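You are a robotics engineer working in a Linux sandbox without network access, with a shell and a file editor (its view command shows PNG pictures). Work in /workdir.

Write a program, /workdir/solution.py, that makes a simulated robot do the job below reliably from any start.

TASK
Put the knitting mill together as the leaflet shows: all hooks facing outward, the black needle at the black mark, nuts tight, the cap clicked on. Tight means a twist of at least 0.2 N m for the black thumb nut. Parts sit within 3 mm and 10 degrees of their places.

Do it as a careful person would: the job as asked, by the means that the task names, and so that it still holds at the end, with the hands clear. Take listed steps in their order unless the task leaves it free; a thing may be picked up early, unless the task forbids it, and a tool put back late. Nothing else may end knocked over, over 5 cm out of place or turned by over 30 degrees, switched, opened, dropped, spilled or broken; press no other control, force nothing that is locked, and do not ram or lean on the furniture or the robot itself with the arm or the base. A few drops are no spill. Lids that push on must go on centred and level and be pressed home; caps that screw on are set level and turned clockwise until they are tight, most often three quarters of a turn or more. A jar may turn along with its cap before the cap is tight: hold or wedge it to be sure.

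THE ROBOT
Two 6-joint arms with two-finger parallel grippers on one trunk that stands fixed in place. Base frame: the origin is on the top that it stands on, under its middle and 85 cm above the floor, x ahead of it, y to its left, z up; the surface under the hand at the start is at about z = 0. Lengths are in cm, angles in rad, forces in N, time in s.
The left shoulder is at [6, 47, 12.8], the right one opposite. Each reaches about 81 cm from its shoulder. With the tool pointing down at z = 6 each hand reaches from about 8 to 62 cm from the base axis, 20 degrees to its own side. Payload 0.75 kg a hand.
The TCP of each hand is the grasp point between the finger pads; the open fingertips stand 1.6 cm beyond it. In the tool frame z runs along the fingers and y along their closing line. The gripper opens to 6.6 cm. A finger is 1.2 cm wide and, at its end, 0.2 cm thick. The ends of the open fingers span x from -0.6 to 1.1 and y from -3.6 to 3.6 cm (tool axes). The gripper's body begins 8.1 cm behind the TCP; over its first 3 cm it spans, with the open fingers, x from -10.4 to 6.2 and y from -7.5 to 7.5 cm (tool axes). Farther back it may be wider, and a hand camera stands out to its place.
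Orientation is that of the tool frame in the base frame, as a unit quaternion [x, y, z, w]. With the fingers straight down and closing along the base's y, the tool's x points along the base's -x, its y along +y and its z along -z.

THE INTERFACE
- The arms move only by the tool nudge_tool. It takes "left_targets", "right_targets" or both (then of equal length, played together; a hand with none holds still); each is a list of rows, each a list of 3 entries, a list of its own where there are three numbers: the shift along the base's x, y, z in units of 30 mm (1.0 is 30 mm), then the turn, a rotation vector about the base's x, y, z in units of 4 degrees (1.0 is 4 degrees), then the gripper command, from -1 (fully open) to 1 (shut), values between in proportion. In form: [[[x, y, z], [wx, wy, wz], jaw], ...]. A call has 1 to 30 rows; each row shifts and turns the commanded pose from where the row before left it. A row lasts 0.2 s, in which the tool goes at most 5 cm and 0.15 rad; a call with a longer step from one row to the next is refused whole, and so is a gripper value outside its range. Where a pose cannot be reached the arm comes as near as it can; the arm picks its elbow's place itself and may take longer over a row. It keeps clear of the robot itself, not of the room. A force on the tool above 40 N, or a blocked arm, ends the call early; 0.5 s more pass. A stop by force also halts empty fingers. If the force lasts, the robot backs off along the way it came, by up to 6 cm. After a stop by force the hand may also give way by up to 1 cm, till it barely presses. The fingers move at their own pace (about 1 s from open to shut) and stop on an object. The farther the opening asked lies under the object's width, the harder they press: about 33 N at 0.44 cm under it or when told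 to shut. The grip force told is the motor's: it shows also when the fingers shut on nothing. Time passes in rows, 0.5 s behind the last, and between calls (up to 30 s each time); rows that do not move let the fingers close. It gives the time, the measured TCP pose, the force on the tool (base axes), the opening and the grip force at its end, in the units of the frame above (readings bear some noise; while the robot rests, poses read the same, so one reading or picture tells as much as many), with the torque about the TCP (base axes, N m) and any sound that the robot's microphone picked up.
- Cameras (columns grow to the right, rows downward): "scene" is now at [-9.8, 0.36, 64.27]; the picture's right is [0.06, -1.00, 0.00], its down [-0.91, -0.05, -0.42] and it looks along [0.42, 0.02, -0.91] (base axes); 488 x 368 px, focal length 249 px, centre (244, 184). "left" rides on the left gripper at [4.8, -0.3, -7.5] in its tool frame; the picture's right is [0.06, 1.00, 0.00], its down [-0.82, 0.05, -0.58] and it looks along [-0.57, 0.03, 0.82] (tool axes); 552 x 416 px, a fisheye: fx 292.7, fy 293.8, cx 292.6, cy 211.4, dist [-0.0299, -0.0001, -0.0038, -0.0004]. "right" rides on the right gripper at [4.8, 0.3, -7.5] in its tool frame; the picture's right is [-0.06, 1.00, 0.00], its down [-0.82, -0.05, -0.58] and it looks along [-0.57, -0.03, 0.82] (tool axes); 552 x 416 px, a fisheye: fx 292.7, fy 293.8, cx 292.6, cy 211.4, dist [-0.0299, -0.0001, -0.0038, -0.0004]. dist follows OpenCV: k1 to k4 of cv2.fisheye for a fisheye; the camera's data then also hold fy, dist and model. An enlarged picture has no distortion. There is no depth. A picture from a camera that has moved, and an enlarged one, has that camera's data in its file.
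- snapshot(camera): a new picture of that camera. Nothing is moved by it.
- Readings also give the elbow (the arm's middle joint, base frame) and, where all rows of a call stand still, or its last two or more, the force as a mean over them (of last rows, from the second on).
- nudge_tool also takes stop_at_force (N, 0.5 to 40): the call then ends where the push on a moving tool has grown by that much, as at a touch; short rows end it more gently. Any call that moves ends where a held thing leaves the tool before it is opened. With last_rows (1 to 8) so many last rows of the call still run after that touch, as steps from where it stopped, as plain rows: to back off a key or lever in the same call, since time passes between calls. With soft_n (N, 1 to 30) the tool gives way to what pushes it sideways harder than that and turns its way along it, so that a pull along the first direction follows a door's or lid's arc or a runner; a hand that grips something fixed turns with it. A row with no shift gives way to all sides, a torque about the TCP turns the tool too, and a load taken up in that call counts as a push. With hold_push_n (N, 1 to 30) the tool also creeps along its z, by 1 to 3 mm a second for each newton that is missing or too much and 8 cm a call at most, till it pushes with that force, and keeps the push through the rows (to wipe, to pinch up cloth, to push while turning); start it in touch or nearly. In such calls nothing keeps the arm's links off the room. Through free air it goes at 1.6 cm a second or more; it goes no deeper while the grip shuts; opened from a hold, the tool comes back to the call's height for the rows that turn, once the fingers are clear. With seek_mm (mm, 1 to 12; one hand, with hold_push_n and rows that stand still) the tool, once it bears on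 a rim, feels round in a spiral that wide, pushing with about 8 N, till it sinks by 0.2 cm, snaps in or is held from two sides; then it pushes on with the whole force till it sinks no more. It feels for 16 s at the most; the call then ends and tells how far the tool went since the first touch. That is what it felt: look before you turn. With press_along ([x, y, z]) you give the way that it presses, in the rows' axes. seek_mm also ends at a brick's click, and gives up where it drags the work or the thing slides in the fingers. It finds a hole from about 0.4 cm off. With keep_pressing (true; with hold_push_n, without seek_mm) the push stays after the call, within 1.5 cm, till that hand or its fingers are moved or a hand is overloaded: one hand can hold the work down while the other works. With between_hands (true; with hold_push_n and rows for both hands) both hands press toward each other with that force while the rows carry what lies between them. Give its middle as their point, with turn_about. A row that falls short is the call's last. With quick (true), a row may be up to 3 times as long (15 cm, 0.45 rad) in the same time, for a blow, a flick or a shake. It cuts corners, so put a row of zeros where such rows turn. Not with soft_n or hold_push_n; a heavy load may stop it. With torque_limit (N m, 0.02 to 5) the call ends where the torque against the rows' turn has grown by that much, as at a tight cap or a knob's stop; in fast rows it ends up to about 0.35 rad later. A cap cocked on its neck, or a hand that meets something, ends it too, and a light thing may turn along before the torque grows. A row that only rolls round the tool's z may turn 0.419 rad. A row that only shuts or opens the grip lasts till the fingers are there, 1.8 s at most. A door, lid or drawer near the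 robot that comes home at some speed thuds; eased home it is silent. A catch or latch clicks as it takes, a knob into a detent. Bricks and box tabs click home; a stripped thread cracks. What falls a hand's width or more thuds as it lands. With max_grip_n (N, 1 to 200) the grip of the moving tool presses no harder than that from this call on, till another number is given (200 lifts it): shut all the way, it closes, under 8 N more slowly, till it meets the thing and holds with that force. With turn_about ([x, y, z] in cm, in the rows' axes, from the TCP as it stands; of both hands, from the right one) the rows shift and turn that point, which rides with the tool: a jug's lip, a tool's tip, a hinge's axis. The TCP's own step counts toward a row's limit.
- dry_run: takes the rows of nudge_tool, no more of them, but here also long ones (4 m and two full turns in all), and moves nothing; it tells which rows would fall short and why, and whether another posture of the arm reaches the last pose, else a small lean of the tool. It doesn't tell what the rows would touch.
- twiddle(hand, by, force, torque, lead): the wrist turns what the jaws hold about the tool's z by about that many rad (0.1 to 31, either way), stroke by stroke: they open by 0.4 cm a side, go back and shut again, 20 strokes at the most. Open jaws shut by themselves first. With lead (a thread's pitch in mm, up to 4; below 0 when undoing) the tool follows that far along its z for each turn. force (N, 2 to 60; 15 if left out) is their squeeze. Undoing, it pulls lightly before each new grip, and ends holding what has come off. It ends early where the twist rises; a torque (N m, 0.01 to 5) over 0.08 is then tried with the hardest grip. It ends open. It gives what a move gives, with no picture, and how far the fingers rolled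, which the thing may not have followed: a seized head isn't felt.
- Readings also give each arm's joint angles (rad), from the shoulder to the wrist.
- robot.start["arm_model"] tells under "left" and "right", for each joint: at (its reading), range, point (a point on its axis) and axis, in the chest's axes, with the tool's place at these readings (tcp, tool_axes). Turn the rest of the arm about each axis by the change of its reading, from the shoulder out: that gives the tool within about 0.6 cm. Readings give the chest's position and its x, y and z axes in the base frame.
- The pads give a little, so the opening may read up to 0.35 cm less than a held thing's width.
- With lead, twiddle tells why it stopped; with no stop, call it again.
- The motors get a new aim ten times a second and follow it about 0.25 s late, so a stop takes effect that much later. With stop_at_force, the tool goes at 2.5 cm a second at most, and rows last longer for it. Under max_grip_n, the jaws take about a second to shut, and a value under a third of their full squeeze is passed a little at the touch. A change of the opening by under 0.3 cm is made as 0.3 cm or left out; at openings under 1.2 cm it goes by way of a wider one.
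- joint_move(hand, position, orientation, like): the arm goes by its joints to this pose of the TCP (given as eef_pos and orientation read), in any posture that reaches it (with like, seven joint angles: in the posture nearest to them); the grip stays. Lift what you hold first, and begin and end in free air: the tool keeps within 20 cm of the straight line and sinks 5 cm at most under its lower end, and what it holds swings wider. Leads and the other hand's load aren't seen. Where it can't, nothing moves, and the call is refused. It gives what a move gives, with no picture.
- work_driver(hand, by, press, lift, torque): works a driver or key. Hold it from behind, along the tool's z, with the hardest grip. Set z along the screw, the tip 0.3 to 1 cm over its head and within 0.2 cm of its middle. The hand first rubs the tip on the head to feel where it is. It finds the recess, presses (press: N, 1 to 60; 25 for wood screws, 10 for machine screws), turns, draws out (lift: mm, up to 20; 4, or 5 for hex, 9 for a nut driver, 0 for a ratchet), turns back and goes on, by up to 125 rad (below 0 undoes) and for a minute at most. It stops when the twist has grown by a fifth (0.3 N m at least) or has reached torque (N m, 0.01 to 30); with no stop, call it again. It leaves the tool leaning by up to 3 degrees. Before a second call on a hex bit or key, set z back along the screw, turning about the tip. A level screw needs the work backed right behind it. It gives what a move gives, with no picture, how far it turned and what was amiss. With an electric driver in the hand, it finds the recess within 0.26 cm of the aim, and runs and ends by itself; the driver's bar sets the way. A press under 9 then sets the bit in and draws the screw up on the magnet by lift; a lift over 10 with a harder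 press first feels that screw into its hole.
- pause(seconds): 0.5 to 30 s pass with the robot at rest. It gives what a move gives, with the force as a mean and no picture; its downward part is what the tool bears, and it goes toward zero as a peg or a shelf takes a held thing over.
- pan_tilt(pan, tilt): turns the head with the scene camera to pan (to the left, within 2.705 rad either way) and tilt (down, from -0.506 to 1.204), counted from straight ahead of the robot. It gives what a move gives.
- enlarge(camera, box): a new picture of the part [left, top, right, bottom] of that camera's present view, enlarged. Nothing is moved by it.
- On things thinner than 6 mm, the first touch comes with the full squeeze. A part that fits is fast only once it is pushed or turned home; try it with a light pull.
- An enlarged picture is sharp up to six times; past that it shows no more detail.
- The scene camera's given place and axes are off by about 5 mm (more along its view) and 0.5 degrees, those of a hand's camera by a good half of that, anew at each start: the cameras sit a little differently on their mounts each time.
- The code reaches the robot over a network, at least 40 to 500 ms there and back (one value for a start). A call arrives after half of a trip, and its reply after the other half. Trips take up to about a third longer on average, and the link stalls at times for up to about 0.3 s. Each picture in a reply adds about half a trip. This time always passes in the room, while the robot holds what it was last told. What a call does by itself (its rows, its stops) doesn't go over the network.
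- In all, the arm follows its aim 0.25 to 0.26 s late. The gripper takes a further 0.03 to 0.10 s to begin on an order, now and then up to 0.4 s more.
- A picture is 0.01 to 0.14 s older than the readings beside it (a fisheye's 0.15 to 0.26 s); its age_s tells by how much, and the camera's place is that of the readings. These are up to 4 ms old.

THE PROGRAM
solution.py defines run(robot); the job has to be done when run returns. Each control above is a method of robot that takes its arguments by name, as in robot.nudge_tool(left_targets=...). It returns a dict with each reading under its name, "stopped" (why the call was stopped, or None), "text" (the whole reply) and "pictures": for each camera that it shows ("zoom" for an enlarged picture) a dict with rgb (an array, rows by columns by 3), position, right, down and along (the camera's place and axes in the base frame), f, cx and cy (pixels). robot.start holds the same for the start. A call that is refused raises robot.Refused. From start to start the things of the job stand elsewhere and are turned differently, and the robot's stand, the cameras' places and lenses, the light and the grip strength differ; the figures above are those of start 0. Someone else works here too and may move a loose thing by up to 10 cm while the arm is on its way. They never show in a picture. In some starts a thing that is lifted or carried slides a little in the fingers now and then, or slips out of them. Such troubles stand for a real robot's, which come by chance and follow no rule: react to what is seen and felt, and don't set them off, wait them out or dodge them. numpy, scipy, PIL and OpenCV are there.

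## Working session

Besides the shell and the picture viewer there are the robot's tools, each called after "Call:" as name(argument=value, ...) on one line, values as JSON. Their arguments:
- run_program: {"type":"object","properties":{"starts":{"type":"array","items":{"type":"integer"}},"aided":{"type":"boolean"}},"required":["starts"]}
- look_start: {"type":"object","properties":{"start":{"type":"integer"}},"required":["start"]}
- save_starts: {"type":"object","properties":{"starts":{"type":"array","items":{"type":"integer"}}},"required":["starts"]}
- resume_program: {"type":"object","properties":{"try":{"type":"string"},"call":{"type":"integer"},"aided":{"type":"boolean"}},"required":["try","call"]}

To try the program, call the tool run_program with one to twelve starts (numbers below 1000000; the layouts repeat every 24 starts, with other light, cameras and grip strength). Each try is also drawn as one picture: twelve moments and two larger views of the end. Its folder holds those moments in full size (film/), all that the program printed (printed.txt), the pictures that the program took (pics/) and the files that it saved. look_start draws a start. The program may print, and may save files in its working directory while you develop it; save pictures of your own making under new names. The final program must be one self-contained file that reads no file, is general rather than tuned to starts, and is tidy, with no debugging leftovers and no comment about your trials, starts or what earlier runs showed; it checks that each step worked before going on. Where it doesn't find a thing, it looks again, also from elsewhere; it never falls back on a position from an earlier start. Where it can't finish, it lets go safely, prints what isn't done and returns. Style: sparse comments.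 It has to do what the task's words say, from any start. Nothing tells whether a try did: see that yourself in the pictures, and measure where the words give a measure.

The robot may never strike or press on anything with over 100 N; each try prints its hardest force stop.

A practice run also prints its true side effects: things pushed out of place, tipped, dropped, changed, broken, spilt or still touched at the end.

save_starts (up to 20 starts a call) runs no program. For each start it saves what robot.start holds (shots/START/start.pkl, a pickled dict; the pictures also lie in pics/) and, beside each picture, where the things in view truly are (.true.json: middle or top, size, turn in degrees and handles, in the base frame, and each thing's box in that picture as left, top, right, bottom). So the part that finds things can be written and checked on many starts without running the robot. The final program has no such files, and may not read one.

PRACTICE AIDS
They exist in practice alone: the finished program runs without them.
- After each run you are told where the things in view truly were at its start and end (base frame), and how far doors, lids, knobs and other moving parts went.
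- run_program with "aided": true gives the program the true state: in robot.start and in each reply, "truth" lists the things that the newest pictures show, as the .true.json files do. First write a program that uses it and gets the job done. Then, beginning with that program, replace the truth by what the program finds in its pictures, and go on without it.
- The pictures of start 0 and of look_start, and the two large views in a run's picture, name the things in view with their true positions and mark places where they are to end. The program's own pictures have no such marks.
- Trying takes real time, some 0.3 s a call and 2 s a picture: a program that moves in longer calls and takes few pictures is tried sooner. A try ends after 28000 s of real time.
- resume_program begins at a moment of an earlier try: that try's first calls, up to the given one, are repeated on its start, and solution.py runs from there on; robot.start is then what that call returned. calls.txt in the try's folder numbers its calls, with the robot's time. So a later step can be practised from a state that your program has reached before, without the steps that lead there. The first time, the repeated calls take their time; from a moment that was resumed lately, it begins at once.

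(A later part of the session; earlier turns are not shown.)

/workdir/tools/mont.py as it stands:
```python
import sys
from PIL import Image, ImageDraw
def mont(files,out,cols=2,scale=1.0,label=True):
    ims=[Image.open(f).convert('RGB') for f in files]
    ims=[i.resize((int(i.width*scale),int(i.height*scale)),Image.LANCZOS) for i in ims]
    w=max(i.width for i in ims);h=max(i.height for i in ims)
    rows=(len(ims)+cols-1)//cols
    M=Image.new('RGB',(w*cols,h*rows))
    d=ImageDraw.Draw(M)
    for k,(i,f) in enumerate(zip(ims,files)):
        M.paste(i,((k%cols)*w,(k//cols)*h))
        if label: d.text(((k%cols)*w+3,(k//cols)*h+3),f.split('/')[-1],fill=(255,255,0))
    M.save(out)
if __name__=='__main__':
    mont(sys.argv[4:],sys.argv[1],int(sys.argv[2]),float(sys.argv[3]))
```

View /workdir/tmp/m.png

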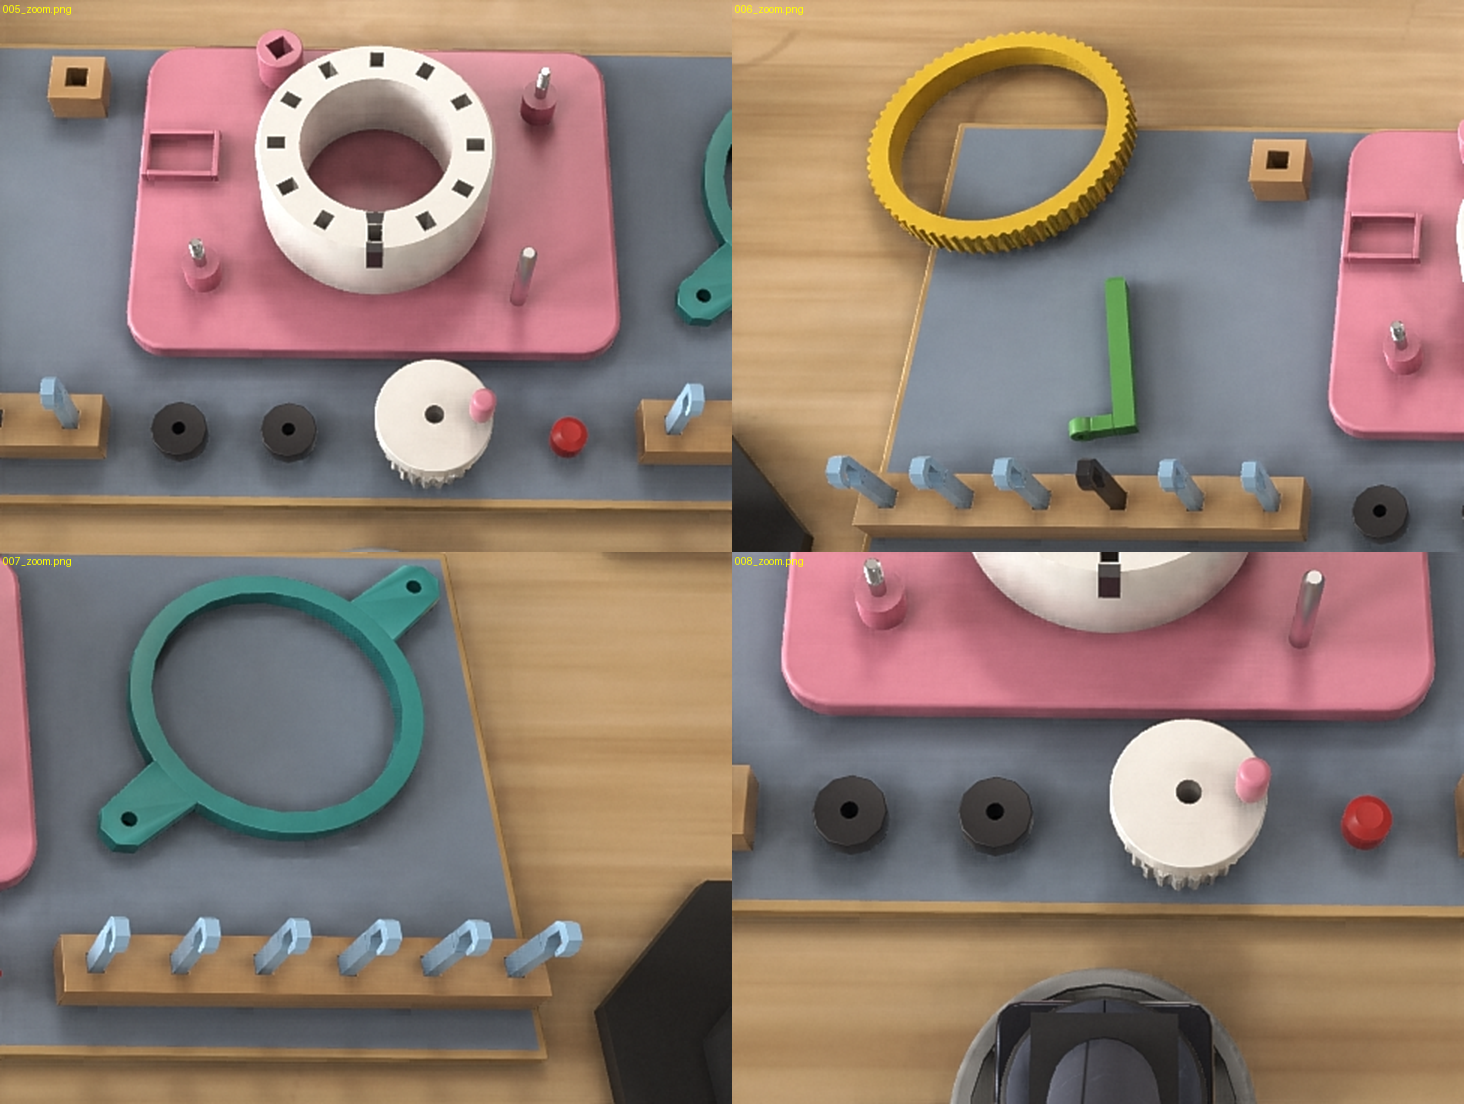

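```bash
cd /workdir; cat > solution.py <<'EOF'
import numpy as np
def run(robot):
    r=robot.nudge_tool(left_targets=[[[-0.1,0.7,0],[0,0,0],-1]]*10)
    print(r['text'])
    r=robot.pan_tilt(pan=0.25, tilt=0.72)
    r=robot.snapshot(camera='scene')
    r=robot.enlarge(camera='scene', box=[170,120,320,230])
    for y in (125,160):
      for x in (185,225,260):
        r=robot.enlarge(camera='scene', box=[x,y,x+60,y+45])
    print(r['text'])
EOF
```

```text
(no output)
```

Call:
run_program(starts=[0], aided=true)

```text
start 0: the program ran to its end; ended at 7 s after 10 calls; force stops 0; side effects: none; picture: runs/004_start0/film.png
truly, at the start (base frame, cm): yellow gear ring middle [32.4, 31.1, 1.4], turned -71.0 degrees; teal clamp ring middle [24.8, -24.0, 1.4], turned -50.0 degrees; black hook needle middle [11.0, 21.4, 4.5], turned -180.0 degrees; blue hook needle middle [11.0, 17.8, 4.5], turned -180.0 degrees; blue hook needle middle [11.0, 14.2, 4.5], turned -180.0 degrees; blue hook needle middle [11.0, -14.2, 4.5], turned -180.0 degrees; blue hook needle middle [11.0, -17.8, 4.5], turned -180.0 degrees; blue hook needle middle [11.0, -21.4, 4.5], turned -180.0 degrees; blue hook needle middle [11.0, -25.0, 4.5], turned -180.0 degrees; blue hook needle middle [11.0, -28.6, 4.5], turned -180.0 degrees; blue hook needle middle [11.0, -32.2, 4.5], turned -180.0 degrees; blue hook needle middle [11.0, 32.2, 4.5], turned -180.0 degrees; blue hook needle middle [11.0, 28.6, 4.5], turned -180.0 degrees; blue hook needle middle [11.0, 25.0, 4.5], turned -180.0 degrees; white crank wheel middle [10.9, -2.8, 4.2], turned -90.0 degrees; green yarn guide middle [19.4, 24.0, 1.5], turned -78.0 degrees
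truly, at the end (base frame, cm): yellow gear ring middle [32.4, 31.1, 1.4], turned -71.0 degrees; teal clamp ring middle [24.8, -24.0, 1.4], turned -50.0 degrees; black hook needle middle [11.0, 21.4, 4.5], turned -180.0 degrees; blue hook needle middle [11.0, 17.8, 4.5], turned -180.0 degrees; blue hook needle middle [11.0, 14.2, 4.5], turned -180.0 degrees; blue hook needle middle [11.0, -14.2, 4.5], turned -180.0 degrees; blue hook needle middle [11.0, 32.2, 4.5], turned -180.0 degrees; blue hook needle middle [11.0, 28.6, 4.5], turned -180.0 degrees; blue hook needle middle [11.0, 25.0, 4.5], turned -180.0 degrees; white crank wheel middle [10.9, -2.8, 4.2], turned -90.0 degrees; green yarn guide middle [19.4, 24.0, 1.5], turned -78.0 degrees; black thumb nut middle [11.1, 9.2, 1.7], turned -90.0 degrees; black thumb nut middle [11.1, 4.0, 1.7], turned -90.0 degrees; red shaft cap middle [11.1, -9.4, 1.7], turned -90.0 degrees; eyelet press lever middle [39.5, -48.0, 29.9], turned to -0.0 degrees (shut 0.0, open 50.0); eyelet press ram middle [42.0, -48.0, 10.9], slid to 0.0 (shut 0.0, open 2.2)
truly, parts that move: eyelet press lever turns from 0 (shut) to 50 (open) degrees: -0 at the start, -0 to -0 on the way, -0 at the end; eyelet press ram slides from 0 (shut) to 22 (open) mm: 0 at the start, 0 to 0 on the way, 0 at the end
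t: 2.7
left_eef_pos: [26.42, 51.34, 35.54]
left_orientation: [0.002, 1.0, -0.003, -0.006]
left_wrist_force: [9.4, 1.6, 8.4]
left_torque: [-0.01, -0.33, -0.01]
left_grip_width: 6.6
left_grasp_force: 0.0
left_joint angles: [-0.213, -0.393, 0.0, 1.527, 0.005, 2.023, -0.215]
left_elbow: [0.12, 45.7, 42.8]
right_eef_pos: [39.75, -46.94, 32.5]
right_orientation: [0.0, 1.0, 0.0, -0.004]
right_wrist_force: [3.7, 0.3, 4.2]
right_torque: [-0.02, 0.16, -0.03]
right_grip_width: 6.6
right_grasp_force: 0.1
right_joint angles: [0.002, -0.014, 0.0, 1.26, 0.0, 1.906, 0.002]
right_elbow: [11.5, -47.01, 42.9]
left joints allow a turn about the tool's z of: [2.793, -3.142]
chest position: [-0.01, -0.0, 12.82]
chest axes: [[1.0, 0.0, 0.0], [0.0, 1.0, 0.0], [0.0, 0.0, 1.0]]
head pan, tilt: [0.058, 1.136]
8.13 times; it has an f, cx and cy of its own
```

```bash
cd /workdir; python3 tools/mont.py tmp/m.png 2 1.5 runs/004_start0/pics/003_scene.png runs/004_start0/pics/004_zoom.png;  python3 tools/mont.py tmp/m2.png 3 1.1 runs/004_start0/pics/00[5-9]_zoom.png runs/004_start0/pics/010_zoom.png
```

```text
(no output)
```

View /workdir/tmp/m.png

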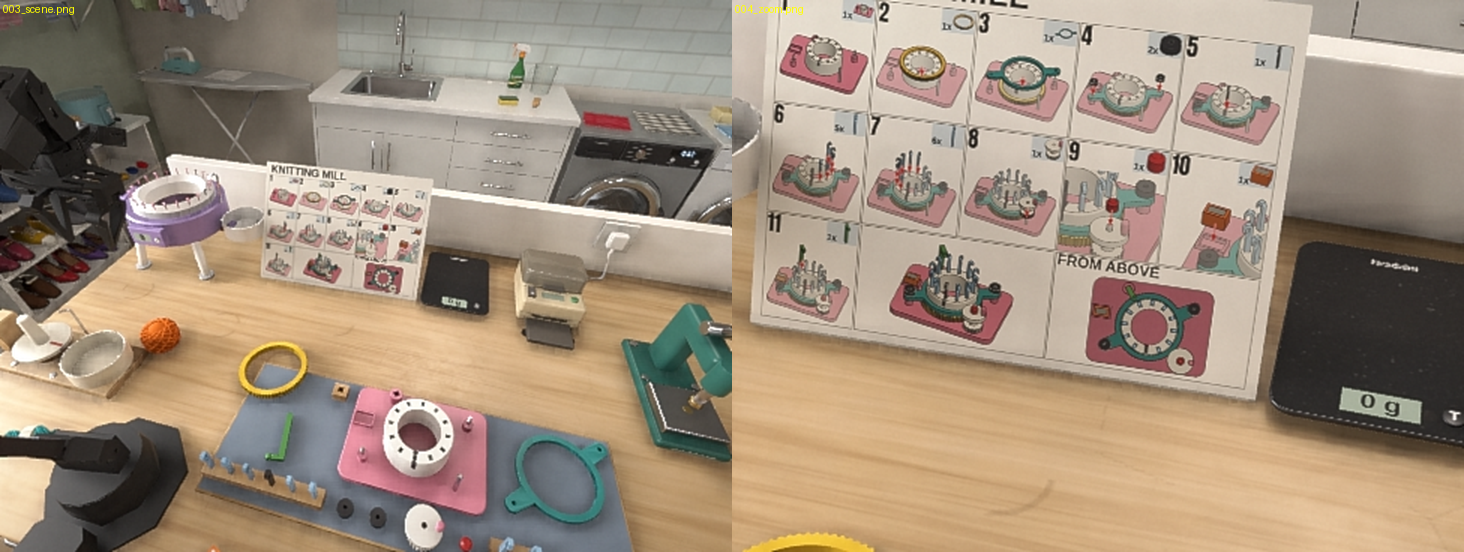

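View /workdir/tmp/m2.png

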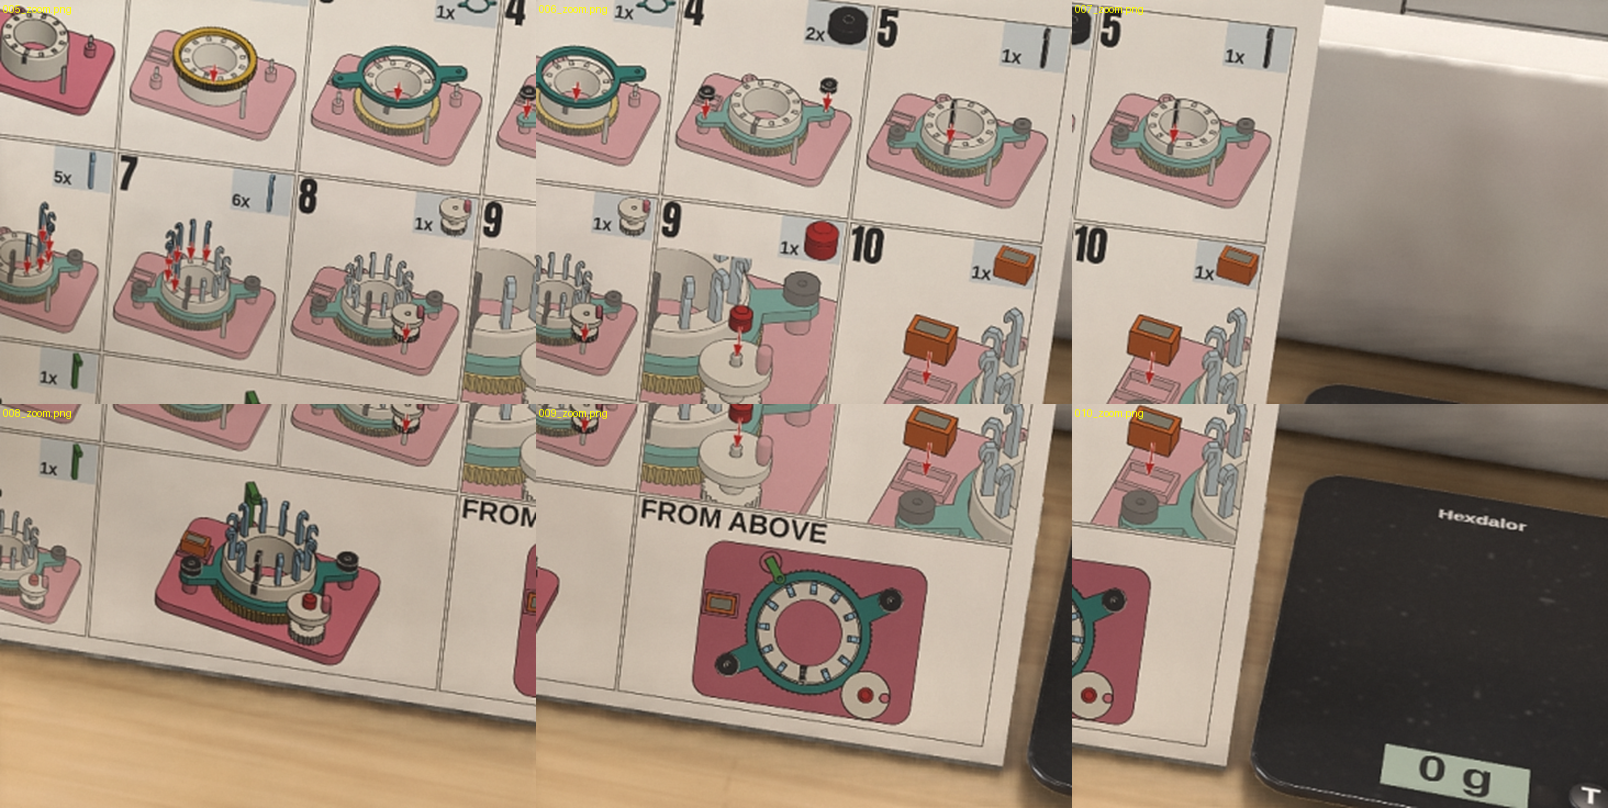

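```bash
cd /workdir; mkdir -p exp; cat > exp/base.py <<'EOF'
import numpy as np, pickle, time
from scipy.spatial.transform import Rotation as Rot
np.set_printoptions(precision=3, suppress=True, linewidth=200)
DOWN=np.array([[-1,0,0],[0,1,0],[0,0,-1.]])
def Rz(a): return Rot.from_euler('z',a,degrees=True).as_matrix()
def Ry(a): return Rot.from_euler('y',a,degrees=True).as_matrix()
def Rx(a): return Rot.from_euler('x',a,degrees=True).as_matrix()
LOG=[]
class X:
    def __init__(s,robot):
        s.robot=robot; s.r=robot.start; s.jaw={'left':-1,'right':-1}
        s.cmd={h:s.pose(h) for h in ('left','right')}
        LOG.append(('start',{},robot.start))
    def call(s,name,**k):
        r=getattr(s.robot,name)(**k)
        LOG.append((name,k,r))
        if 'left_eef_pos' in r: s.r=r
        return r
    def pose(s,h):
        return np.array(s.r[h+'_eef_pos']),Rot.from_quat(s.r[h+'_orientation']).as_matrix()
    def rel(s,h,d,w=(0,0,0),n=None,still=0,**k):
        d=np.array(d,float);w=np.array(w,float)
        if n is None: n=int(max(1,np.ceil(np.linalg.norm(d)/2.5),np.ceil(np.linalg.norm(w)/0.13)))
        rows=[[list(map(float,d/n/3)),list(map(float,np.degrees(w)/n/4)),s.jaw[h]]]*n+[[[0,0,0],[0,0,0],s.jaw[h]]]*still
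        while rows:
            r=s.call('nudge_tool',**{h+'_targets':rows[:30]},**k); rows=rows[30:]
        p,R=s.cmd[h]; s.cmd[h]=(p+d,Rot.from_rotvec(w).as_matrix()@R)
        return r
    def go(s,h,p,R,**k):
        p0,R0=s.cmd[h]
        return s.rel(h,np.array(p)-p0,Rot.from_matrix(R@R0.T).as_rotvec(),**k)
    def show(s,h,tag=''):
        p,R=s.pose(h);pc,Rc=s.cmd[h]
        print(tag,'t',s.r['t'],p,'err',p-pc,np.degrees(Rot.from_matrix(R@Rc.T).as_rotvec()),'F',s.r[h+'_wrist_force'],s.r[h+'_joint angles'],s.r['stopped'])
    def save(s):
        pickle.dump(LOG,open('log.pkl','wb'))
EOF
cat exp/base.py - > solution.py <<'EOF'
def run(robot):
    x=X(robot); h='left'
    t0=time.time()
    r=x.go(h,[28,10,22],DOWN); x.show(h,'go')
    print(r['text']); print(r.keys(), r['pictures'].keys())
    for i in range(3):
        x.rel(h,[0,0,0]); x.show(h,'zero')
    for d in ([.1,0,0],[-.1,0,0],[0,.1,0],[0,-.1,0],[0,0,.1],[0,0,-.1]):
        for i in range(8):
            x.rel(h,d); x.show(h,str(d))
    print(time.time()-t0)
    for p,a in (([28,0,20],0),([30,0,16],0),([24,5,18],-90),([24,-2,18],90)):
        x.go(h,p,Rz(a)@DOWN,still=2); x.show(h)
        r=x.call('snapshot',camera=h)
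    print(r['text'])
    print(time.time()-t0)
    x.save()
EOF
```

```text
(no output)
```

Call:
run_program(starts=[0])

```text
start 0: the program ran to its end; ended at 64 s after 60 calls; force stops 0; side effects: none; picture: runs/005_start0/film.png
truly, at the start (base frame, cm): yellow gear ring middle [32.4, 31.1, 1.4], turned -71.0 degrees; teal clamp ring middle [24.8, -24.0, 1.4], turned -50.0 degrees; black hook needle middle [11.0, 21.4, 4.5], turned -180.0 degrees; blue hook needle middle [11.0, 17.8, 4.5], turned -180.0 degrees; blue hook needle middle [11.0, 14.2, 4.5], turned -180.0 degrees; blue hook needle middle [11.0, -14.2, 4.5], turned -180.0 degrees; blue hook needle middle [11.0, -17.8, 4.5], turned -180.0 degrees; blue hook needle middle [11.0, -21.4, 4.5], turned -180.0 degrees; blue hook needle middle [11.0, -25.0, 4.5], turned -180.0 degrees; blue hook needle middle [11.0, -28.6, 4.5], turned -180.0 degrees; blue hook needle middle [11.0, -32.2, 4.5], turned -180.0 degrees; blue hook needle middle [11.0, 32.2, 4.5], turned -180.0 degrees; blue hook needle middle [11.0, 28.6, 4.5], turned -180.0 degrees; blue hook needle middle [11.0, 25.0, 4.5], turned -180.0 degrees; white crank wheel middle [10.9, -2.8, 4.2], turned -90.0 degrees; green yarn guide middle [19.4, 24.0, 1.5], turned -78.0 degrees
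truly, at the end (base frame, cm): yellow gear ring middle [32.4, 31.1, 1.4], turned -71.0 degrees; teal clamp ring middle [24.8, -24.0, 1.4], turned -50.0 degrees; black hook needle middle [11.0, 21.4, 4.5], turned -180.0 degrees; blue hook needle middle [11.0, 17.8, 4.5], turned -180.0 degrees; blue hook needle middle [11.0, 14.2, 4.5], turned -180.0 degrees; blue hook needle middle [11.0, -14.2, 4.5], turned -180.0 degrees; blue hook needle middle [11.0, -17.8, 4.5], turned -180.0 degrees; blue hook needle middle [11.0, -21.4, 4.5], turned -180.0 degrees; blue hook needle middle [11.0, -25.0, 4.5], turned -180.0 degrees; blue hook needle middle [11.0, -28.6, 4.5], turned -180.0 degrees; blue hook needle middle [11.0, -32.2, 4.5], turned -180.0 degrees; blue hook needle middle [11.0, 32.2, 4.5], turned -180.0 degrees; blue hook needle middle [11.0, 28.6, 4.5], turned -180.0 degrees; blue hook needle middle [11.0, 25.0, 4.5], turned -180.0 degrees; white crank wheel middle [10.9, -2.8, 4.2], turned -90.0 degrees; green yarn guide middle [19.4, 24.0, 1.5], turned -78.0 degrees
.26 21.76] err [-0.15  0.26 -0.74] [0.917 0.229 0.229] F [-4.9, 9.9, -7.5] [1.037, 0.246, 0.0, 1.281, -0.005, 1.63, 1.038] None
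[0, 0, 0.1] t 40.2 [27.86 10.21 21.98] err [-0.14  0.21 -0.62] [0.802 0.115 0.229] F [-5.8, 9.8, -7.5] [1.037, 0.248, 0.0, 1.274, -0.005, 1.635, 1.038] None
[0, 0, 0.1] t 41.1 [27.87 10.19 22.1 ] err [-0.13  0.19 -0.6 ] [0.802 0.115 0.229] F [-6.6, 10.2, -7.9] [1.037, 0.248, 0.0, 1.269, -0.005, 1.639, 1.038] None
[0, 0, 0.1] t 42.0 [27.87 10.18 22.15] err [-0.13  0.18 -0.65] [0.802 0.115 0.115] F [-6.0, 10.0, -8.0] [1.037, 0.248, 0.0, 1.267, -0.005, 1.641, 1.038] None
[0, 0, -0.1] t 42.9 [27.86 10.19 22.15] err [-0.14  0.19 -0.55] [0.802 0.115 0.115] F [-4.2, 7.4, -3.8] [1.037, 0.248, 0.0, 1.267, -0.005, 1.641, 1.038] None
[0, 0, -0.1] t 43.9 [27.86 10.18 22.16] err [-0.14  0.18 -0.44] [0.688 0.115 0.115] F [-2.0, 4.0, -1.0] [1.037, 0.248, 0.0, 1.265, -0.005, 1.641, 1.038] None
[0, 0, -0.1] t 44.8 [27.87 10.17 22.16] err [-0.13  0.17 -0.34] [0.688 0.    0.115] F [0.6, 0.2, 1.4] [1.037, 0.248, 0.0, 1.265, -0.005, 1.639, 1.038] None
[0, 0, -0.1] t 45.7 [27.9  10.12 22.15] err [-0.1   0.12 -0.25] [ 0.458 -0.115  0.115] F [4.6, -7.0, 6.2] [1.037, 0.248, 0.0, 1.267, -0.005, 1.635, 1.038] None
[0, 0, -0.1] t 46.6 [27.91 10.08 22.06] err [-0.09  0.08 -0.24] [ 0.458 -0.115  0.229] F [3.8, -5.3, 6.2] [1.038, 0.248, 0.0, 1.271, -0.005, 1.632, 1.038] None
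[0, 0, -0.1] t 47.5 [27.92 10.04 22.04] err [-0.08  0.04 -0.16] [ 0.344 -0.115  0.115] F [3.2, -5.4, 6.3] [1.038, 0.248, 0.0, 1.271, -0.005, 1.628, 1.038] None
[0, 0, -0.1] t 48.5 [27.9  10.07 21.86] err [-0.1   0.07 -0.24] [0.573 0.    0.115] F [3.7, -8.0, 5.8] [1.038, 0.248, 0.0, 1.276, -0.005, 1.627, 1.038] None
[0, 0, -0.1] t 49.4 [27.92 10.03 21.81] err [-0.08  0.03 -0.19] [ 0.458 -0.115  0.115] F [4.2, -6.1, 6.2] [1.038, 0.248, 0.0, 1.278, -0.005, 1.621, 1.038] None
33.4508330821991
 t 51.5 [27.86  0.31 19.74] err [-0.14  0.31 -0.26] [ 0.458 -0.229  0.229] F [-3.6, 10.7, -2.5] [1.134, 0.621, 0.0, 0.749, -0.007, 1.778, 1.136] None
 t 53.3 [29.72  0.11 16.25] err [-0.28  0.11  0.25] [ 0.    -0.344  0.229] F [1.2, -4.6, 5.9] [1.105, 0.635, 0.0, 0.841, -0.005, 1.662, 1.108] None
 t 57.4 [23.98  4.99 16.34] err [-0.02 -0.01 -1.66] [1.783 1.459 0.648] F [7.0, -17.1, 3.8] [1.162, 0.377, 0.0, 1.269, 0.01, 1.538, -0.401] None
 t 63.8 [23.97 -1.75 17.66] err [-0.03  0.25 -0.34] [1.702 0.081 0.   ] F [-8.5, 24.4, -8.2] [1.222, 0.648, 0.0, 0.773, -0.01, 1.749, 2.791] None
taken
45.66595101356506
```

```bash
cd /workdir; cut -c1-175 runs/005_start0/printed.txt | head -62; ls runs/005_start0 runs/005_start0/pics; python3 tools/mont.py tmp/m.png 2 1.3 $(ls runs/005_start0/pics/*_left.png | tail -4)
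```

```text
go t 2.7 [27.78 10.58 21.84] err [-0.22  0.58 -0.16] [0.573 0.115 0.115] F [-7.3, 13.0, -5.8] [1.033, 0.232, 0.0, 1.3, -0.003, 1.62, 1.035] None
t: 2.7
left_eef_pos: [27.78, 10.58, 21.84]
left_orientation: [-0.001, 1.0, 0.005, -0.001]
left_wrist_force: [-7.3, 13.0, -5.8]
left_torque: [0.23, 0.2, -0.04]
left_grip_width: 6.6
left_grasp_force: 0.0
left_joint angles: [1.033, 0.232, 0.0, 1.3, -0.003, 1.62, 1.035]
left_elbow: [12.52, 36.1, 40.6]
right_eef_pos: [39.75, -46.95, 32.5]
right_orientation: [0.0, 1.0, 0.0, -0.004]
right_wrist_force: [3.7, 0.3, 4.2]
right_torque: [-0.02, 0.16, -0.03]
right_grip_width: 6.6
right_grasp_force: 0.1
right_joint angles: [0.002, -0.014, 0.0, 1.26, 0.0, 1.906, 0.002]
right_elbow: [11.5, -47.01, 42.9]
left joints allow a turn about the tool's z of: [4.014, -1.92]
chest position: [-0.01, -0.0, 12.82]
chest axes: [[1.0, 0.0, 0.0], [0.0, 1.0, 0.0], [0.0, 0.0, 1.0]]
head pan, tilt: [0.058, 1.136]
dict_keys(['stopped', 'text', 't', 'left_eef_pos', 'left_orientation', 'left_wrist_force', 'left_torque', 'left_grip_width', 'left_grasp_force', 'left_joint angles', 'left_elb
zero t 3.6 [27.81 10.52 21.79] err [-0.19  0.52 -0.21] [0.573 0.115 0.229] F [-5.7, 12.5, -4.4] [1.033, 0.232, 0.0, 1.299, -0.003, 1.62, 1.035] None
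zero t 4.5 [27.82 10.49 21.8 ] err [-0.18  0.49 -0.2 ] [0.458 0.    0.229] F [-5.5, 11.1, -4.9] [1.033, 0.234, 0.0, 1.299, -0.003, 1.62, 1.035] None
zero t 5.4 [27.82 10.47 21.81] err [-0.18  0.47 -0.19] [0.458 0.    0.115] F [-5.8, 11.3, -3.5] [1.035, 0.234, 0.0, 1.297, -0.003, 1.618, 1.035] None
[0.1, 0, 0] t 6.3 [27.82 10.44 21.83] err [-0.28  0.44 -0.17] [0.458 0.    0.115] F [-5.9, 12.3, -5.3] [1.035, 0.234, 0.0, 1.297, -0.003, 1.618, 1.035] None
[0.1, 0, 0] t 7.2 [27.88 10.39 21.81] err [-0.32  0.39 -0.19] [0.458 0.    0.115] F [-7.6, 13.0, -6.6] [1.035, 0.236, 0.0, 1.295, -0.003, 1.618, 1.035] None
[0.1, 0, 0] t 8.1 [27.96 10.27 21.79] err [-0.34  0.27 -0.21] [ 0.458 -0.115  0.115] F [-8.8, 12.1, -6.7] [1.035, 0.241, 0.0, 1.288, -0.003, 1.618, 1.035] None
[0.1, 0, 0] t 9.0 [28.04 10.19 21.85] err [-0.36  0.19 -0.15] [ 0.344 -0.115  0.229] F [-9.2, 13.2, -7.6] [1.033, 0.243, 0.0, 1.285, -0.003, 1.618, 1.035] None
[0.1, 0, 0] t 9.9 [28.13 10.23 21.82] err [-0.37  0.23 -0.18] [ 0.344 -0.115  0.344] F [-8.9, 12.9, -8.5] [1.031, 0.244, 0.0, 1.283, -0.003, 1.62, 1.035] None
[0.1, 0, 0] t 10.9 [28.24 10.23 21.8 ] err [-0.36  0.23 -0.2 ] [ 0.344 -0.115  0.229] F [-8.4, 12.7, -6.6] [1.028, 0.246, 0.0, 1.281, -0.003, 1.62, 1.031] None
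[0.1, 0, 0] t 11.8 [28.32 10.27 21.81] err [-0.38  0.27 -0.19] [ 0.344 -0.115  0.229] F [-9.0, 12.3, -6.7] [1.026, 0.246, 0.0, 1.279, -0.003, 1.62, 1.03] None
[0.1, 0, 0] t 12.7 [28.42 10.19 21.87] err [-0.38  0.19 -0.13] [ 0.344 -0.115  0.229] F [-8.6, 14.3, -7.2] [1.026, 0.251, 0.0, 1.272, -0.003, 1.623, 1.028] None
[-0.1, 0, 0] t 13.6 [28.43 10.18 21.88] err [-0.27  0.18 -0.12] [ 0.344 -0.229  0.229] F [-5.3, 8.1, -3.5] [1.026, 0.251, 0.0, 1.271, -0.003, 1.623, 1.028] None
[-0.1, 0, 0] t 14.5 [28.43 10.18 21.88] err [-0.17  0.18 -0.12] [ 0.344 -0.229  0.229] F [-0.4, -0.7, 1.6] [1.026, 0.251, 0.0, 1.271, -0.003, 1.623, 1.028] None
[-0.1, 0, 0] t 15.4 [28.42 10.18 21.86] err [-0.08  0.18 -0.14] [ 0.344 -0.115  0.229] F [2.7, -3.2, 4.7] [1.026, 0.251, 0.0, 1.271, -0.003, 1.623, 1.028] None
[-0.1, 0, 0] t 16.3 [28.33 10.13 21.8 ] err [-0.07  0.13 -0.2 ] [ 0.344 -0.115  0.115] F [3.5, -6.2, 5.6] [1.028, 0.251, 0.0, 1.272, -0.003, 1.623, 1.03] None
[-0.1, 0, 0] t 17.3 [28.25 10.09 21.78] err [-0.05  0.09 -0.22] [ 0.344 -0.115  0.115] F [4.3, -4.7, 5.0] [1.03, 0.251, 0.0, 1.274, -0.003, 1.623, 1.031] None
[-0.1, 0, 0] t 18.2 [28.15 10.05 21.75] err [-0.05  0.05 -0.25] [ 0.458 -0.115  0.229] F [4.7, -5.1, 5.6] [1.033, 0.251, 0.0, 1.274, -0.005, 1.621, 1.035] None
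[-0.1, 0, 0] t 19.1 [28.08 10.13 21.58] err [-0.02  0.13 -0.42] [0.688 0.115 0.229] F [5.4, -6.8, 7.3] [1.033, 0.251, 0.0, 1.281, -0.005, 1.621, 1.035] None
[-0.1, 0, 0] t 20.0 [28.01 10.08 21.57] err [ 0.01  0.08 -0.43] [0.688 0.115 0.229] F [4.3, -5.3, 4.5] [1.035, 0.251, 0.0, 1.281, -0.005, 1.621, 1.038] None
[0, 0.1, 0] t 20.9 [27.99 10.1  21.52] err [-0.01  0.   -0.48] [0.802 0.115 0.229] F [5.7, -7.5, 6.4] [1.035, 0.251, 0.0, 1.283, -0.005, 1.621, 1.038] None
[0, 0.1, 0] t 21.9 [27.93 10.18 21.37] err [-0.07 -0.02 -0.63] [1.031 0.229 0.229] F [5.8, -9.8, 6.1] [1.035, 0.251, 0.0, 1.288, -0.005, 1.62, 1.038] None
[0, 0.1, 0] t 22.8 [27.88 10.23 21.19] err [-0.12 -0.07 -0.81] [1.146 0.344 0.229] F [6.9, -10.7, 5.8] [1.035, 0.251, 0.0, 1.295, -0.005, 1.618, 1.038] None
[0, 0.1, 0] t 23.7 [27.88 10.25 21.17] err [-0.12 -0.15 -0.83] [1.146 0.344 0.229] F [5.8, -11.2, 5.7] [1.035, 0.251, 0.0, 1.295, -0.005, 1.616, 1.038] None
[0, 0.1, 0] t 24.6 [27.88 10.32 21.02] err [-0.12 -0.18 -0.98] [1.26  0.344 0.229] F [7.1, -13.0, 5.1] [1.035, 0.25, 0.0, 1.3, -0.005, 1.616, 1.038] None
[0, 0.1, 0] t 25.5 [27.89 10.38 20.89] err [-0.11 -0.22 -1.11] [1.375 0.458 0.229] F [7.7, -14.1, 5.3] [1.035, 0.25, 0.0, 1.306, -0.005, 1.613, 1.038] None
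[0, 0.1, 0] t 26.4 [27.89 10.5  20.77] err [-0.11 -0.2  -1.23] [1.604 0.573 0.229] F [8.8, -16.4, 5.4] [1.033, 0.25, 0.0, 1.311, -0.005, 1.613, 1.037] None
[0, 0.1, 0] t 27.4 [27.91 10.53 20.74] err [-0.09 -0.27 -1.26] [1.719 0.573 0.229] F [9.0, -15.0, 5.1] [1.031, 0.25, 0.0, 1.312, -0.005, 1.611, 1.035] None
[0, -0.1, 0] t 28.3 [27.91 10.55 20.74] err [-0.09 -0.15 -1.26] [1.719 0.573 0.229] F [8.0, -14.6, 4.1] [1.031, 0.248, 0.0, 1.312, -0.005, 1.611, 1.035] None
[0, -0.1, 0] t 29.2 [27.91 10.55 20.76] err [-0.09 -0.05 -1.24] [1.604 0.573 0.229] F [2.7, -6.8, -0.4] [1.031, 0.248, 0.0, 1.312, -0.005, 1.611, 1.035] None
[0, -0.1, 0] t 30.1 [27.91 10.55 20.78] err [-0.09  0.05 -1.22] [1.604 0.573 0.229] F [2.5, -3.0, -1.7] [1.031, 0.248, 0.0, 1.312, -0.005, 1.611, 1.035] None
[0, -0.1, 0] t 31.0 [27.93 10.51 20.85] err [-0.07  0.11 -1.15] [1.49  0.573 0.229] F [-2.5, 5.0, -6.3] [1.031, 0.248, 0.0, 1.311, -0.005, 1.611, 1.035] None
[0, -0.1, 0] t 31.9 [27.9  10.48 20.88] err [-0.1   0.18 -1.12] [1.49  0.458 0.115] F [-0.8, 2.9, -5.9] [1.033, 0.248, 0.0, 1.311, -0.005, 1.611, 1.035] None
[0, -0.1, 0] t 32.8 [27.95 10.38 21.07] err [-0.05  0.18 -0.93] [1.146 0.344 0.229] F [-4.0, 8.0, -7.4] [1.033, 0.246, 0.0, 1.304, -0.005, 1.611, 1.035] None
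[0, -0.1, 0] t 33.7 [27.88 10.28 21.22] err [-0.12  0.18 -0.78] [1.031 0.229 0.229] F [-4.4, 9.1, -7.1] [1.035, 0.246, 0.0, 1.3, -0.005, 1.613, 1.038] None
[0, -0.1, 0] t 34.6 [27.89 10.24 21.3 ] err [-0.11  0.24 -0.7 ] [0.917 0.229 0.229] F [-4.8, 9.7, -7.9] [1.037, 0.246, 0.0, 1.297, -0.005, 1.613, 1.038] None
[0, 0, 0.1] t 35.6 [27.84 10.26 21.35] err [-0.16  0.26 -0.75] [1.031 0.229 0.229] F [-5.0, 9.2, -7.6] [1.037, 0.246, 0.0, 1.295, -0.005, 1.618, 1.038] None
[0, 0, 0.1] t 36.5 [27.84 10.23 21.47] err [-0.16  0.23 -0.73] [0.917 0.229 0.229] F [-5.9, 9.3, -6.6] [1.037, 0.246, 0.0, 1.29, -0.005, 1.62, 1.038] None
[0, 0, 0.1] t 37.4 [27.83 10.24 21.5 ] err [-0.17  0.24 -0.8 ] [0.917 0.229 0.229] F [-4.6, 8.7, -7.0] [1.037, 0.246, 0.0, 1.29, -0.005, 1.621, 1.038] None
[0, 0, 0.1] t 38.3 [27.85 10.24 21.61] err [-0.15  0.24 -0.79] [1.031 0.229 0.229] F [-5.0, 9.6, -8.0] [1.037, 0.246, 0.0, 1.285, -0.005, 1.625, 1.038] None
runs/005_start0:
calls.txt
film
film.png
log.pkl
pics
printed.txt
solution.py

runs/005_start0/pics:
000_left.json
000_left.png
000_right.json
000_right.png
000_scene.json
000_scene.png
063_left.json
063_left.png
065_left.json
065_left.png
068_left.json
068_left.png
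071_left.json
071_left.png
```

View /workdir/tmp/m.png

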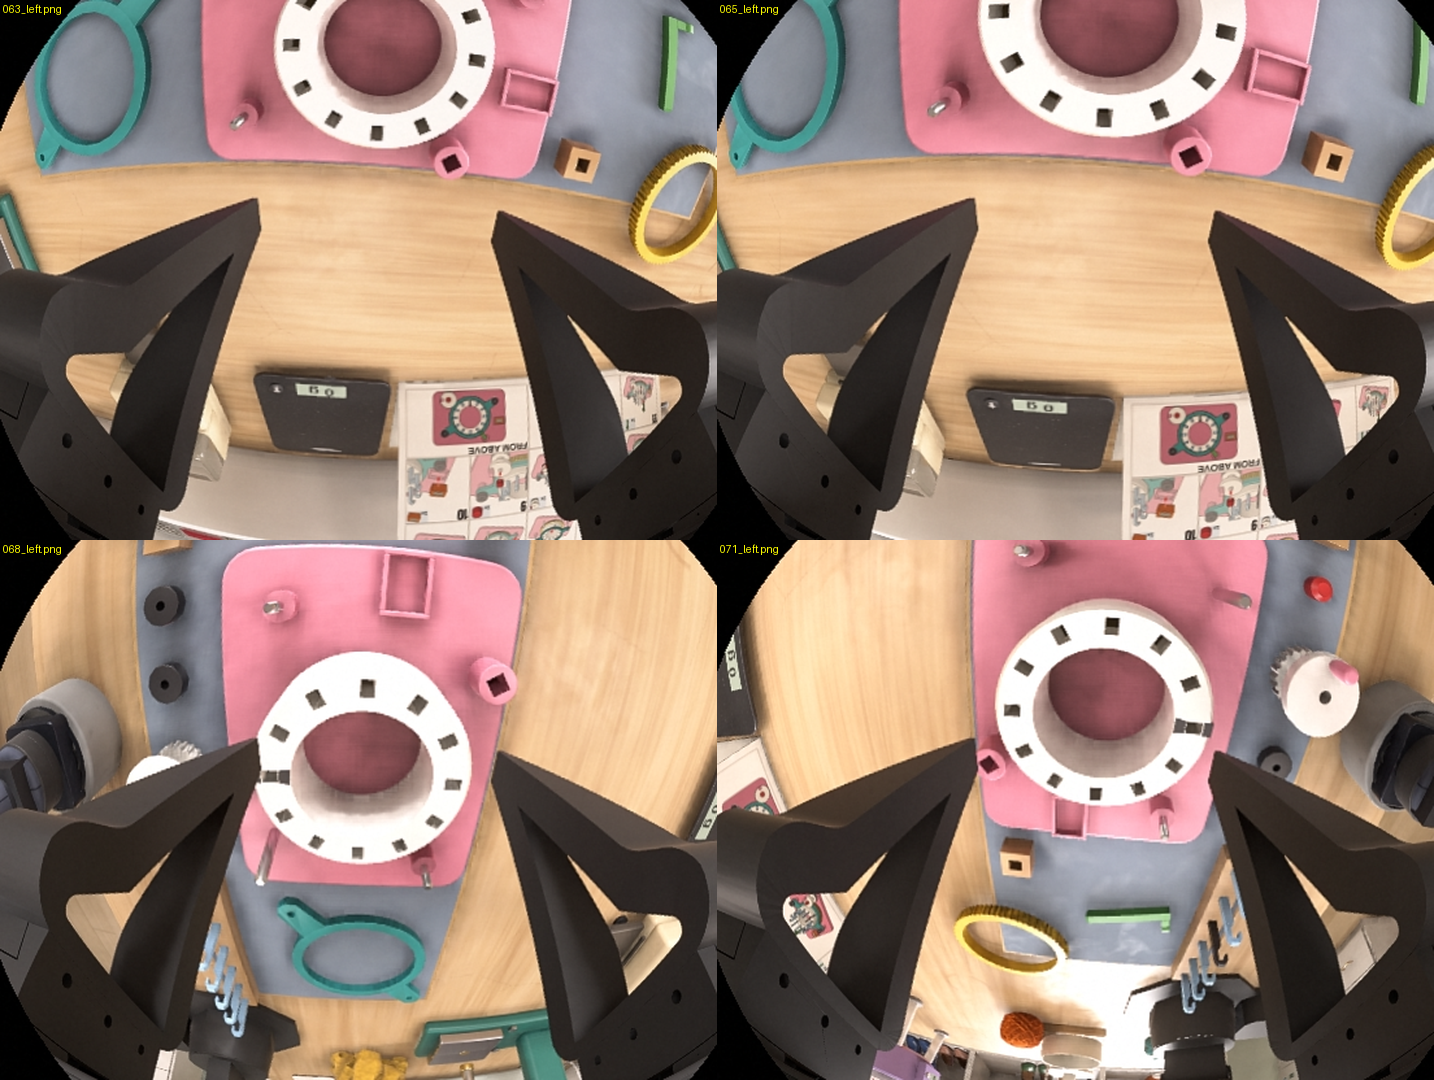

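```bash
cd /workdir; cat exp/base.py - > solution.py <<'EOF'
def run(robot):
    x=X(robot)
    rng=np.random.default_rng(1)
    x.rel('right',[0,0,6]); x.rel('right',[-8,14,0])
    x.call('pan_tilt',pan=0.0,tilt=1.15)
    for box in ([200,135,281,196],[200,180,281,241],[120,175,201,236],[290,180,371,241],[280,135,361,196],[150,125,231,186],[125,225,206,286]):
        x.call('enlarge',camera='scene',box=box)
    C=np.array([25,0,6.])
    for h,sg in (('left',1),('right',-1)):
        x.go(h,[26,sg*12,27],DOWN)
        for a in (0,-40,-80,-120,-150,-100,-50,0,30,60,90,100,50,0):
            for k in range(2):
                aa=a*sg+rng.uniform(-8,8)
                R=Rz(aa)@Rx(rng.uniform(-10,10))@Ry(rng.uniform(-5,20))@DOWN
                z=rng.uniform(15,24)
                cam=R@np.array([4.8,0,-7.5]); d=R@np.array([-0.3,0,0.95])
                p=C-d*((z+cam[2]-C[2])/-d[2])-cam+np.r_[rng.uniform(-1.5,1.5,2),0]
                x.go(h,p,R,still=2); x.show(h)
                x.call('snapshot',camera=h)
        for p,a in (([12,sg*16,18],0),([12,sg*30,18],0),([12,sg*22,16],-90*sg),([22,sg*24,18],-90*sg),([24,sg*24,18],0)):
            x.go(h,p,Rz(a)@DOWN,still=2); x.show(h)
            x.call('snapshot',camera=h)
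        x.go(h,[26,sg*32,32],DOWN)
    x.save()
EOF
```

```text
(no output)
```

Call:
run_program(starts=[0])

```text
start 0: the program ran to its end; ended at 177 s after 146 calls; force stops 0; side effects: none; picture: runs/006_start0/film.png
truly, at the start (base frame, cm): yellow gear ring middle [32.4, 31.1, 1.4], turned -71.0 degrees; teal clamp ring middle [24.8, -24.0, 1.4], turned -50.0 degrees; black hook needle middle [11.0, 21.4, 4.5], turned -180.0 degrees; blue hook needle middle [11.0, 17.8, 4.5], turned -180.0 degrees; blue hook needle middle [11.0, 14.2, 4.5], turned -180.0 degrees; blue hook needle middle [11.0, -14.2, 4.5], turned -180.0 degrees; blue hook needle middle [11.0, -17.8, 4.5], turned -180.0 degrees; blue hook needle middle [11.0, -21.4, 4.5], turned -180.0 degrees; blue hook needle middle [11.0, -25.0, 4.5], turned -180.0 degrees; blue hook needle middle [11.0, -28.6, 4.5], turned -180.0 degrees; blue hook needle middle [11.0, -32.2, 4.5], turned -180.0 degrees; blue hook needle middle [11.0, 32.2, 4.5], turned -180.0 degrees; blue hook needle middle [11.0, 28.6, 4.5], turned -180.0 degrees; blue hook needle middle [11.0, 25.0, 4.5], turned -180.0 degrees; white crank wheel middle [10.9, -2.8, 4.2], turned -90.0 degrees; green yarn guide middle [19.4, 24.0, 1.5], turned -78.0 degrees
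truly, at the end (base frame, cm): yellow gear ring middle [32.4, 31.1, 1.4], turned -71.0 degrees; teal clamp ring middle [24.8, -24.0, 1.4], turned -50.0 degrees; black hook needle middle [11.0, 21.4, 4.5], turned -180.0 degrees; blue hook needle middle [11.0, 17.8, 4.5], turned -180.0 degrees; blue hook needle middle [11.0, 14.2, 4.5], turned -180.0 degrees; blue hook needle middle [11.0, -14.2, 4.5], turned -180.0 degrees; blue hook needle middle [11.0, -17.8, 4.5], turned -180.0 degrees; blue hook needle middle [11.0, -21.4, 4.5], turned -180.0 degrees; blue hook needle middle [11.0, -25.0, 4.5], turned -180.0 degrees; blue hook needle middle [11.0, -28.6, 4.5], turned -180.0 degrees; blue hook needle middle [11.0, -32.2, 4.5], turned -180.0 degrees; blue hook needle middle [11.0, 32.2, 4.5], turned -180.0 degrees; blue hook needle middle [11.0, 28.6, 4.5], turned -180.0 degrees; blue hook needle middle [11.0, 25.0, 4.5], turned -180.0 degrees; white crank wheel middle [10.9, -2.8, 4.2], turned -90.0 degrees; green yarn guide middle [19.4, 24.0, 1.5], turned -78.0 degrees
.2, -3.6] [1.328, 0.801, 0.0, 0.253, -0.182, 2.208, 1.595] None
 t 135.4 [21.11 -2.89 22.41] err [-2.552 -3.252 -0.46 ] [-3.439 -7.04   3.295] F [6.7, 21.6, 7.2] [1.269, 0.422, 0.0, 0.995, -0.068, 1.761, 1.829] None
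 t 137.4 [21.39 -4.17 15.66] err [-2.499 -3.579 -0.359] [-5.783 -6.288  2.604] F [5.7, 17.9, 3.3] [1.307, 0.377, 0.0, 1.302, -0.187, 1.517, 2.203] None
 t 139.7 [20.65  0.59 23.17] err [-2.529 -3.685  0.903] [-4.914 -6.501  2.62 ] F [-5.1, -24.7, -11.9] [1.356, 0.635, 0.0, 0.623, -0.227, 1.951, 2.243] None
 t 141.9 [20.38 -1.51 14.59] err [-2.666 -3.507 -0.625] [-9.513 -3.24   2.537] F [5.1, 21.4, 2.7] [1.333, 0.532, 0.0, 1.089, -0.166, 1.658, 2.805] None
 t 143.9 [18.73 -2.88 21.39] err [-2.421 -3.314 -0.407] [-9.395 -3.382  1.347] F [4.2, 18.5, 4.3] [1.388, 0.382, 0.0, 1.108, -0.227, 1.695, 2.85] None
 t 146.0 [21.99 -3.43 19.02] err [-2.481 -3.415 -0.471] [-10.26   -1.557   2.145] F [6.2, 18.3, 5.1] [1.255, 0.372, 0.0, 1.189, -0.084, 1.585, 3.014] None
 t 147.8 [22.11 -5.45 15.29] err [-2.595 -3.571 -0.213] [-9.445 -3.18   1.501] F [5.4, 16.3, 2.5] [1.203, 0.23, 0.0, 1.527, -0.003, 1.26, 2.787] None
 t 150.7 [23.02 -1.33 24.54] err [-2.539 -3.754  1.017] [-3.201 -7.226  2.526] F [-7.6, -23.1, -12.2] [1.223, 0.574, 0.0, 0.665, -0.023, 1.95, 2.016] None
 t 152.9 [24.72 -3.42 15.63] err [-2.654 -3.47  -0.61 ] [-5.82  -5.335  4.092] F [8.8, 21.9, 3.5] [1.183, 0.565, 0.0, 0.995, -0.042, 1.766, 2.112] None
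 t 155.9 [22.55 -3.51 14.95] err [-2.453 -3.666 -0.469] [ 1.225 -5.938  2.631] F [7.5, 16.3, 1.7] [1.192, 0.501, 0.0, 1.124, 0.035, 1.67, 1.204] None
 t 157.8 [23.63 -2.97 16.96] err [-2.541 -3.523 -0.445] [ 1.115 -6.311  1.452] F [8.0, 19.0, 3.8] [1.122, 0.419, 0.0, 1.189, 0.164, 1.55, 1.145] None
 t 161.0 [  9.47 -19.53  18.96] err [-2.53 -3.53  0.96] [ 2.522 -6.764  2.866] F [0.6, 11.3, 2.1] [1.527, -0.298, 0.0, 2.018, -0.115, 1.372, 1.497] None
 t 163.6 [  9.48 -33.5   19.54] err [-2.52 -3.5   1.54] [ 3.213 -6.999  2.639] F [-1.6, 7.9, 4.7] [1.484, -0.81, 0.0, 2.33, -0.113, 1.552, 1.433] None
 t 167.7 [  9.41 -26.03  17.29] err [-2.59 -4.03  1.29] [6.244 3.973 2.514] F [-4.0, -8.6, -4.7] [1.319, -0.536, 0.0, 2.258, 0.099, 1.335, -0.314] None
 t 170.2 [ 19.22 -27.97  19.33] err [-2.78 -3.97  1.33] [6.572 4.138 2.434] F [-6.6, -5.8, -6.8] [0.852, -0.443, 0.0, 2.126, 0.131, 1.424, -0.78] None
 t 174.2 [ 21.17 -27.88  19.28] err [-2.83 -3.88  1.28] [ 2.981 -6.649  2.637] F [-3.1, -6.8, -5.9] [0.949, -0.45, 0.0, 2.131, -0.061, 1.347, 0.911] None
```

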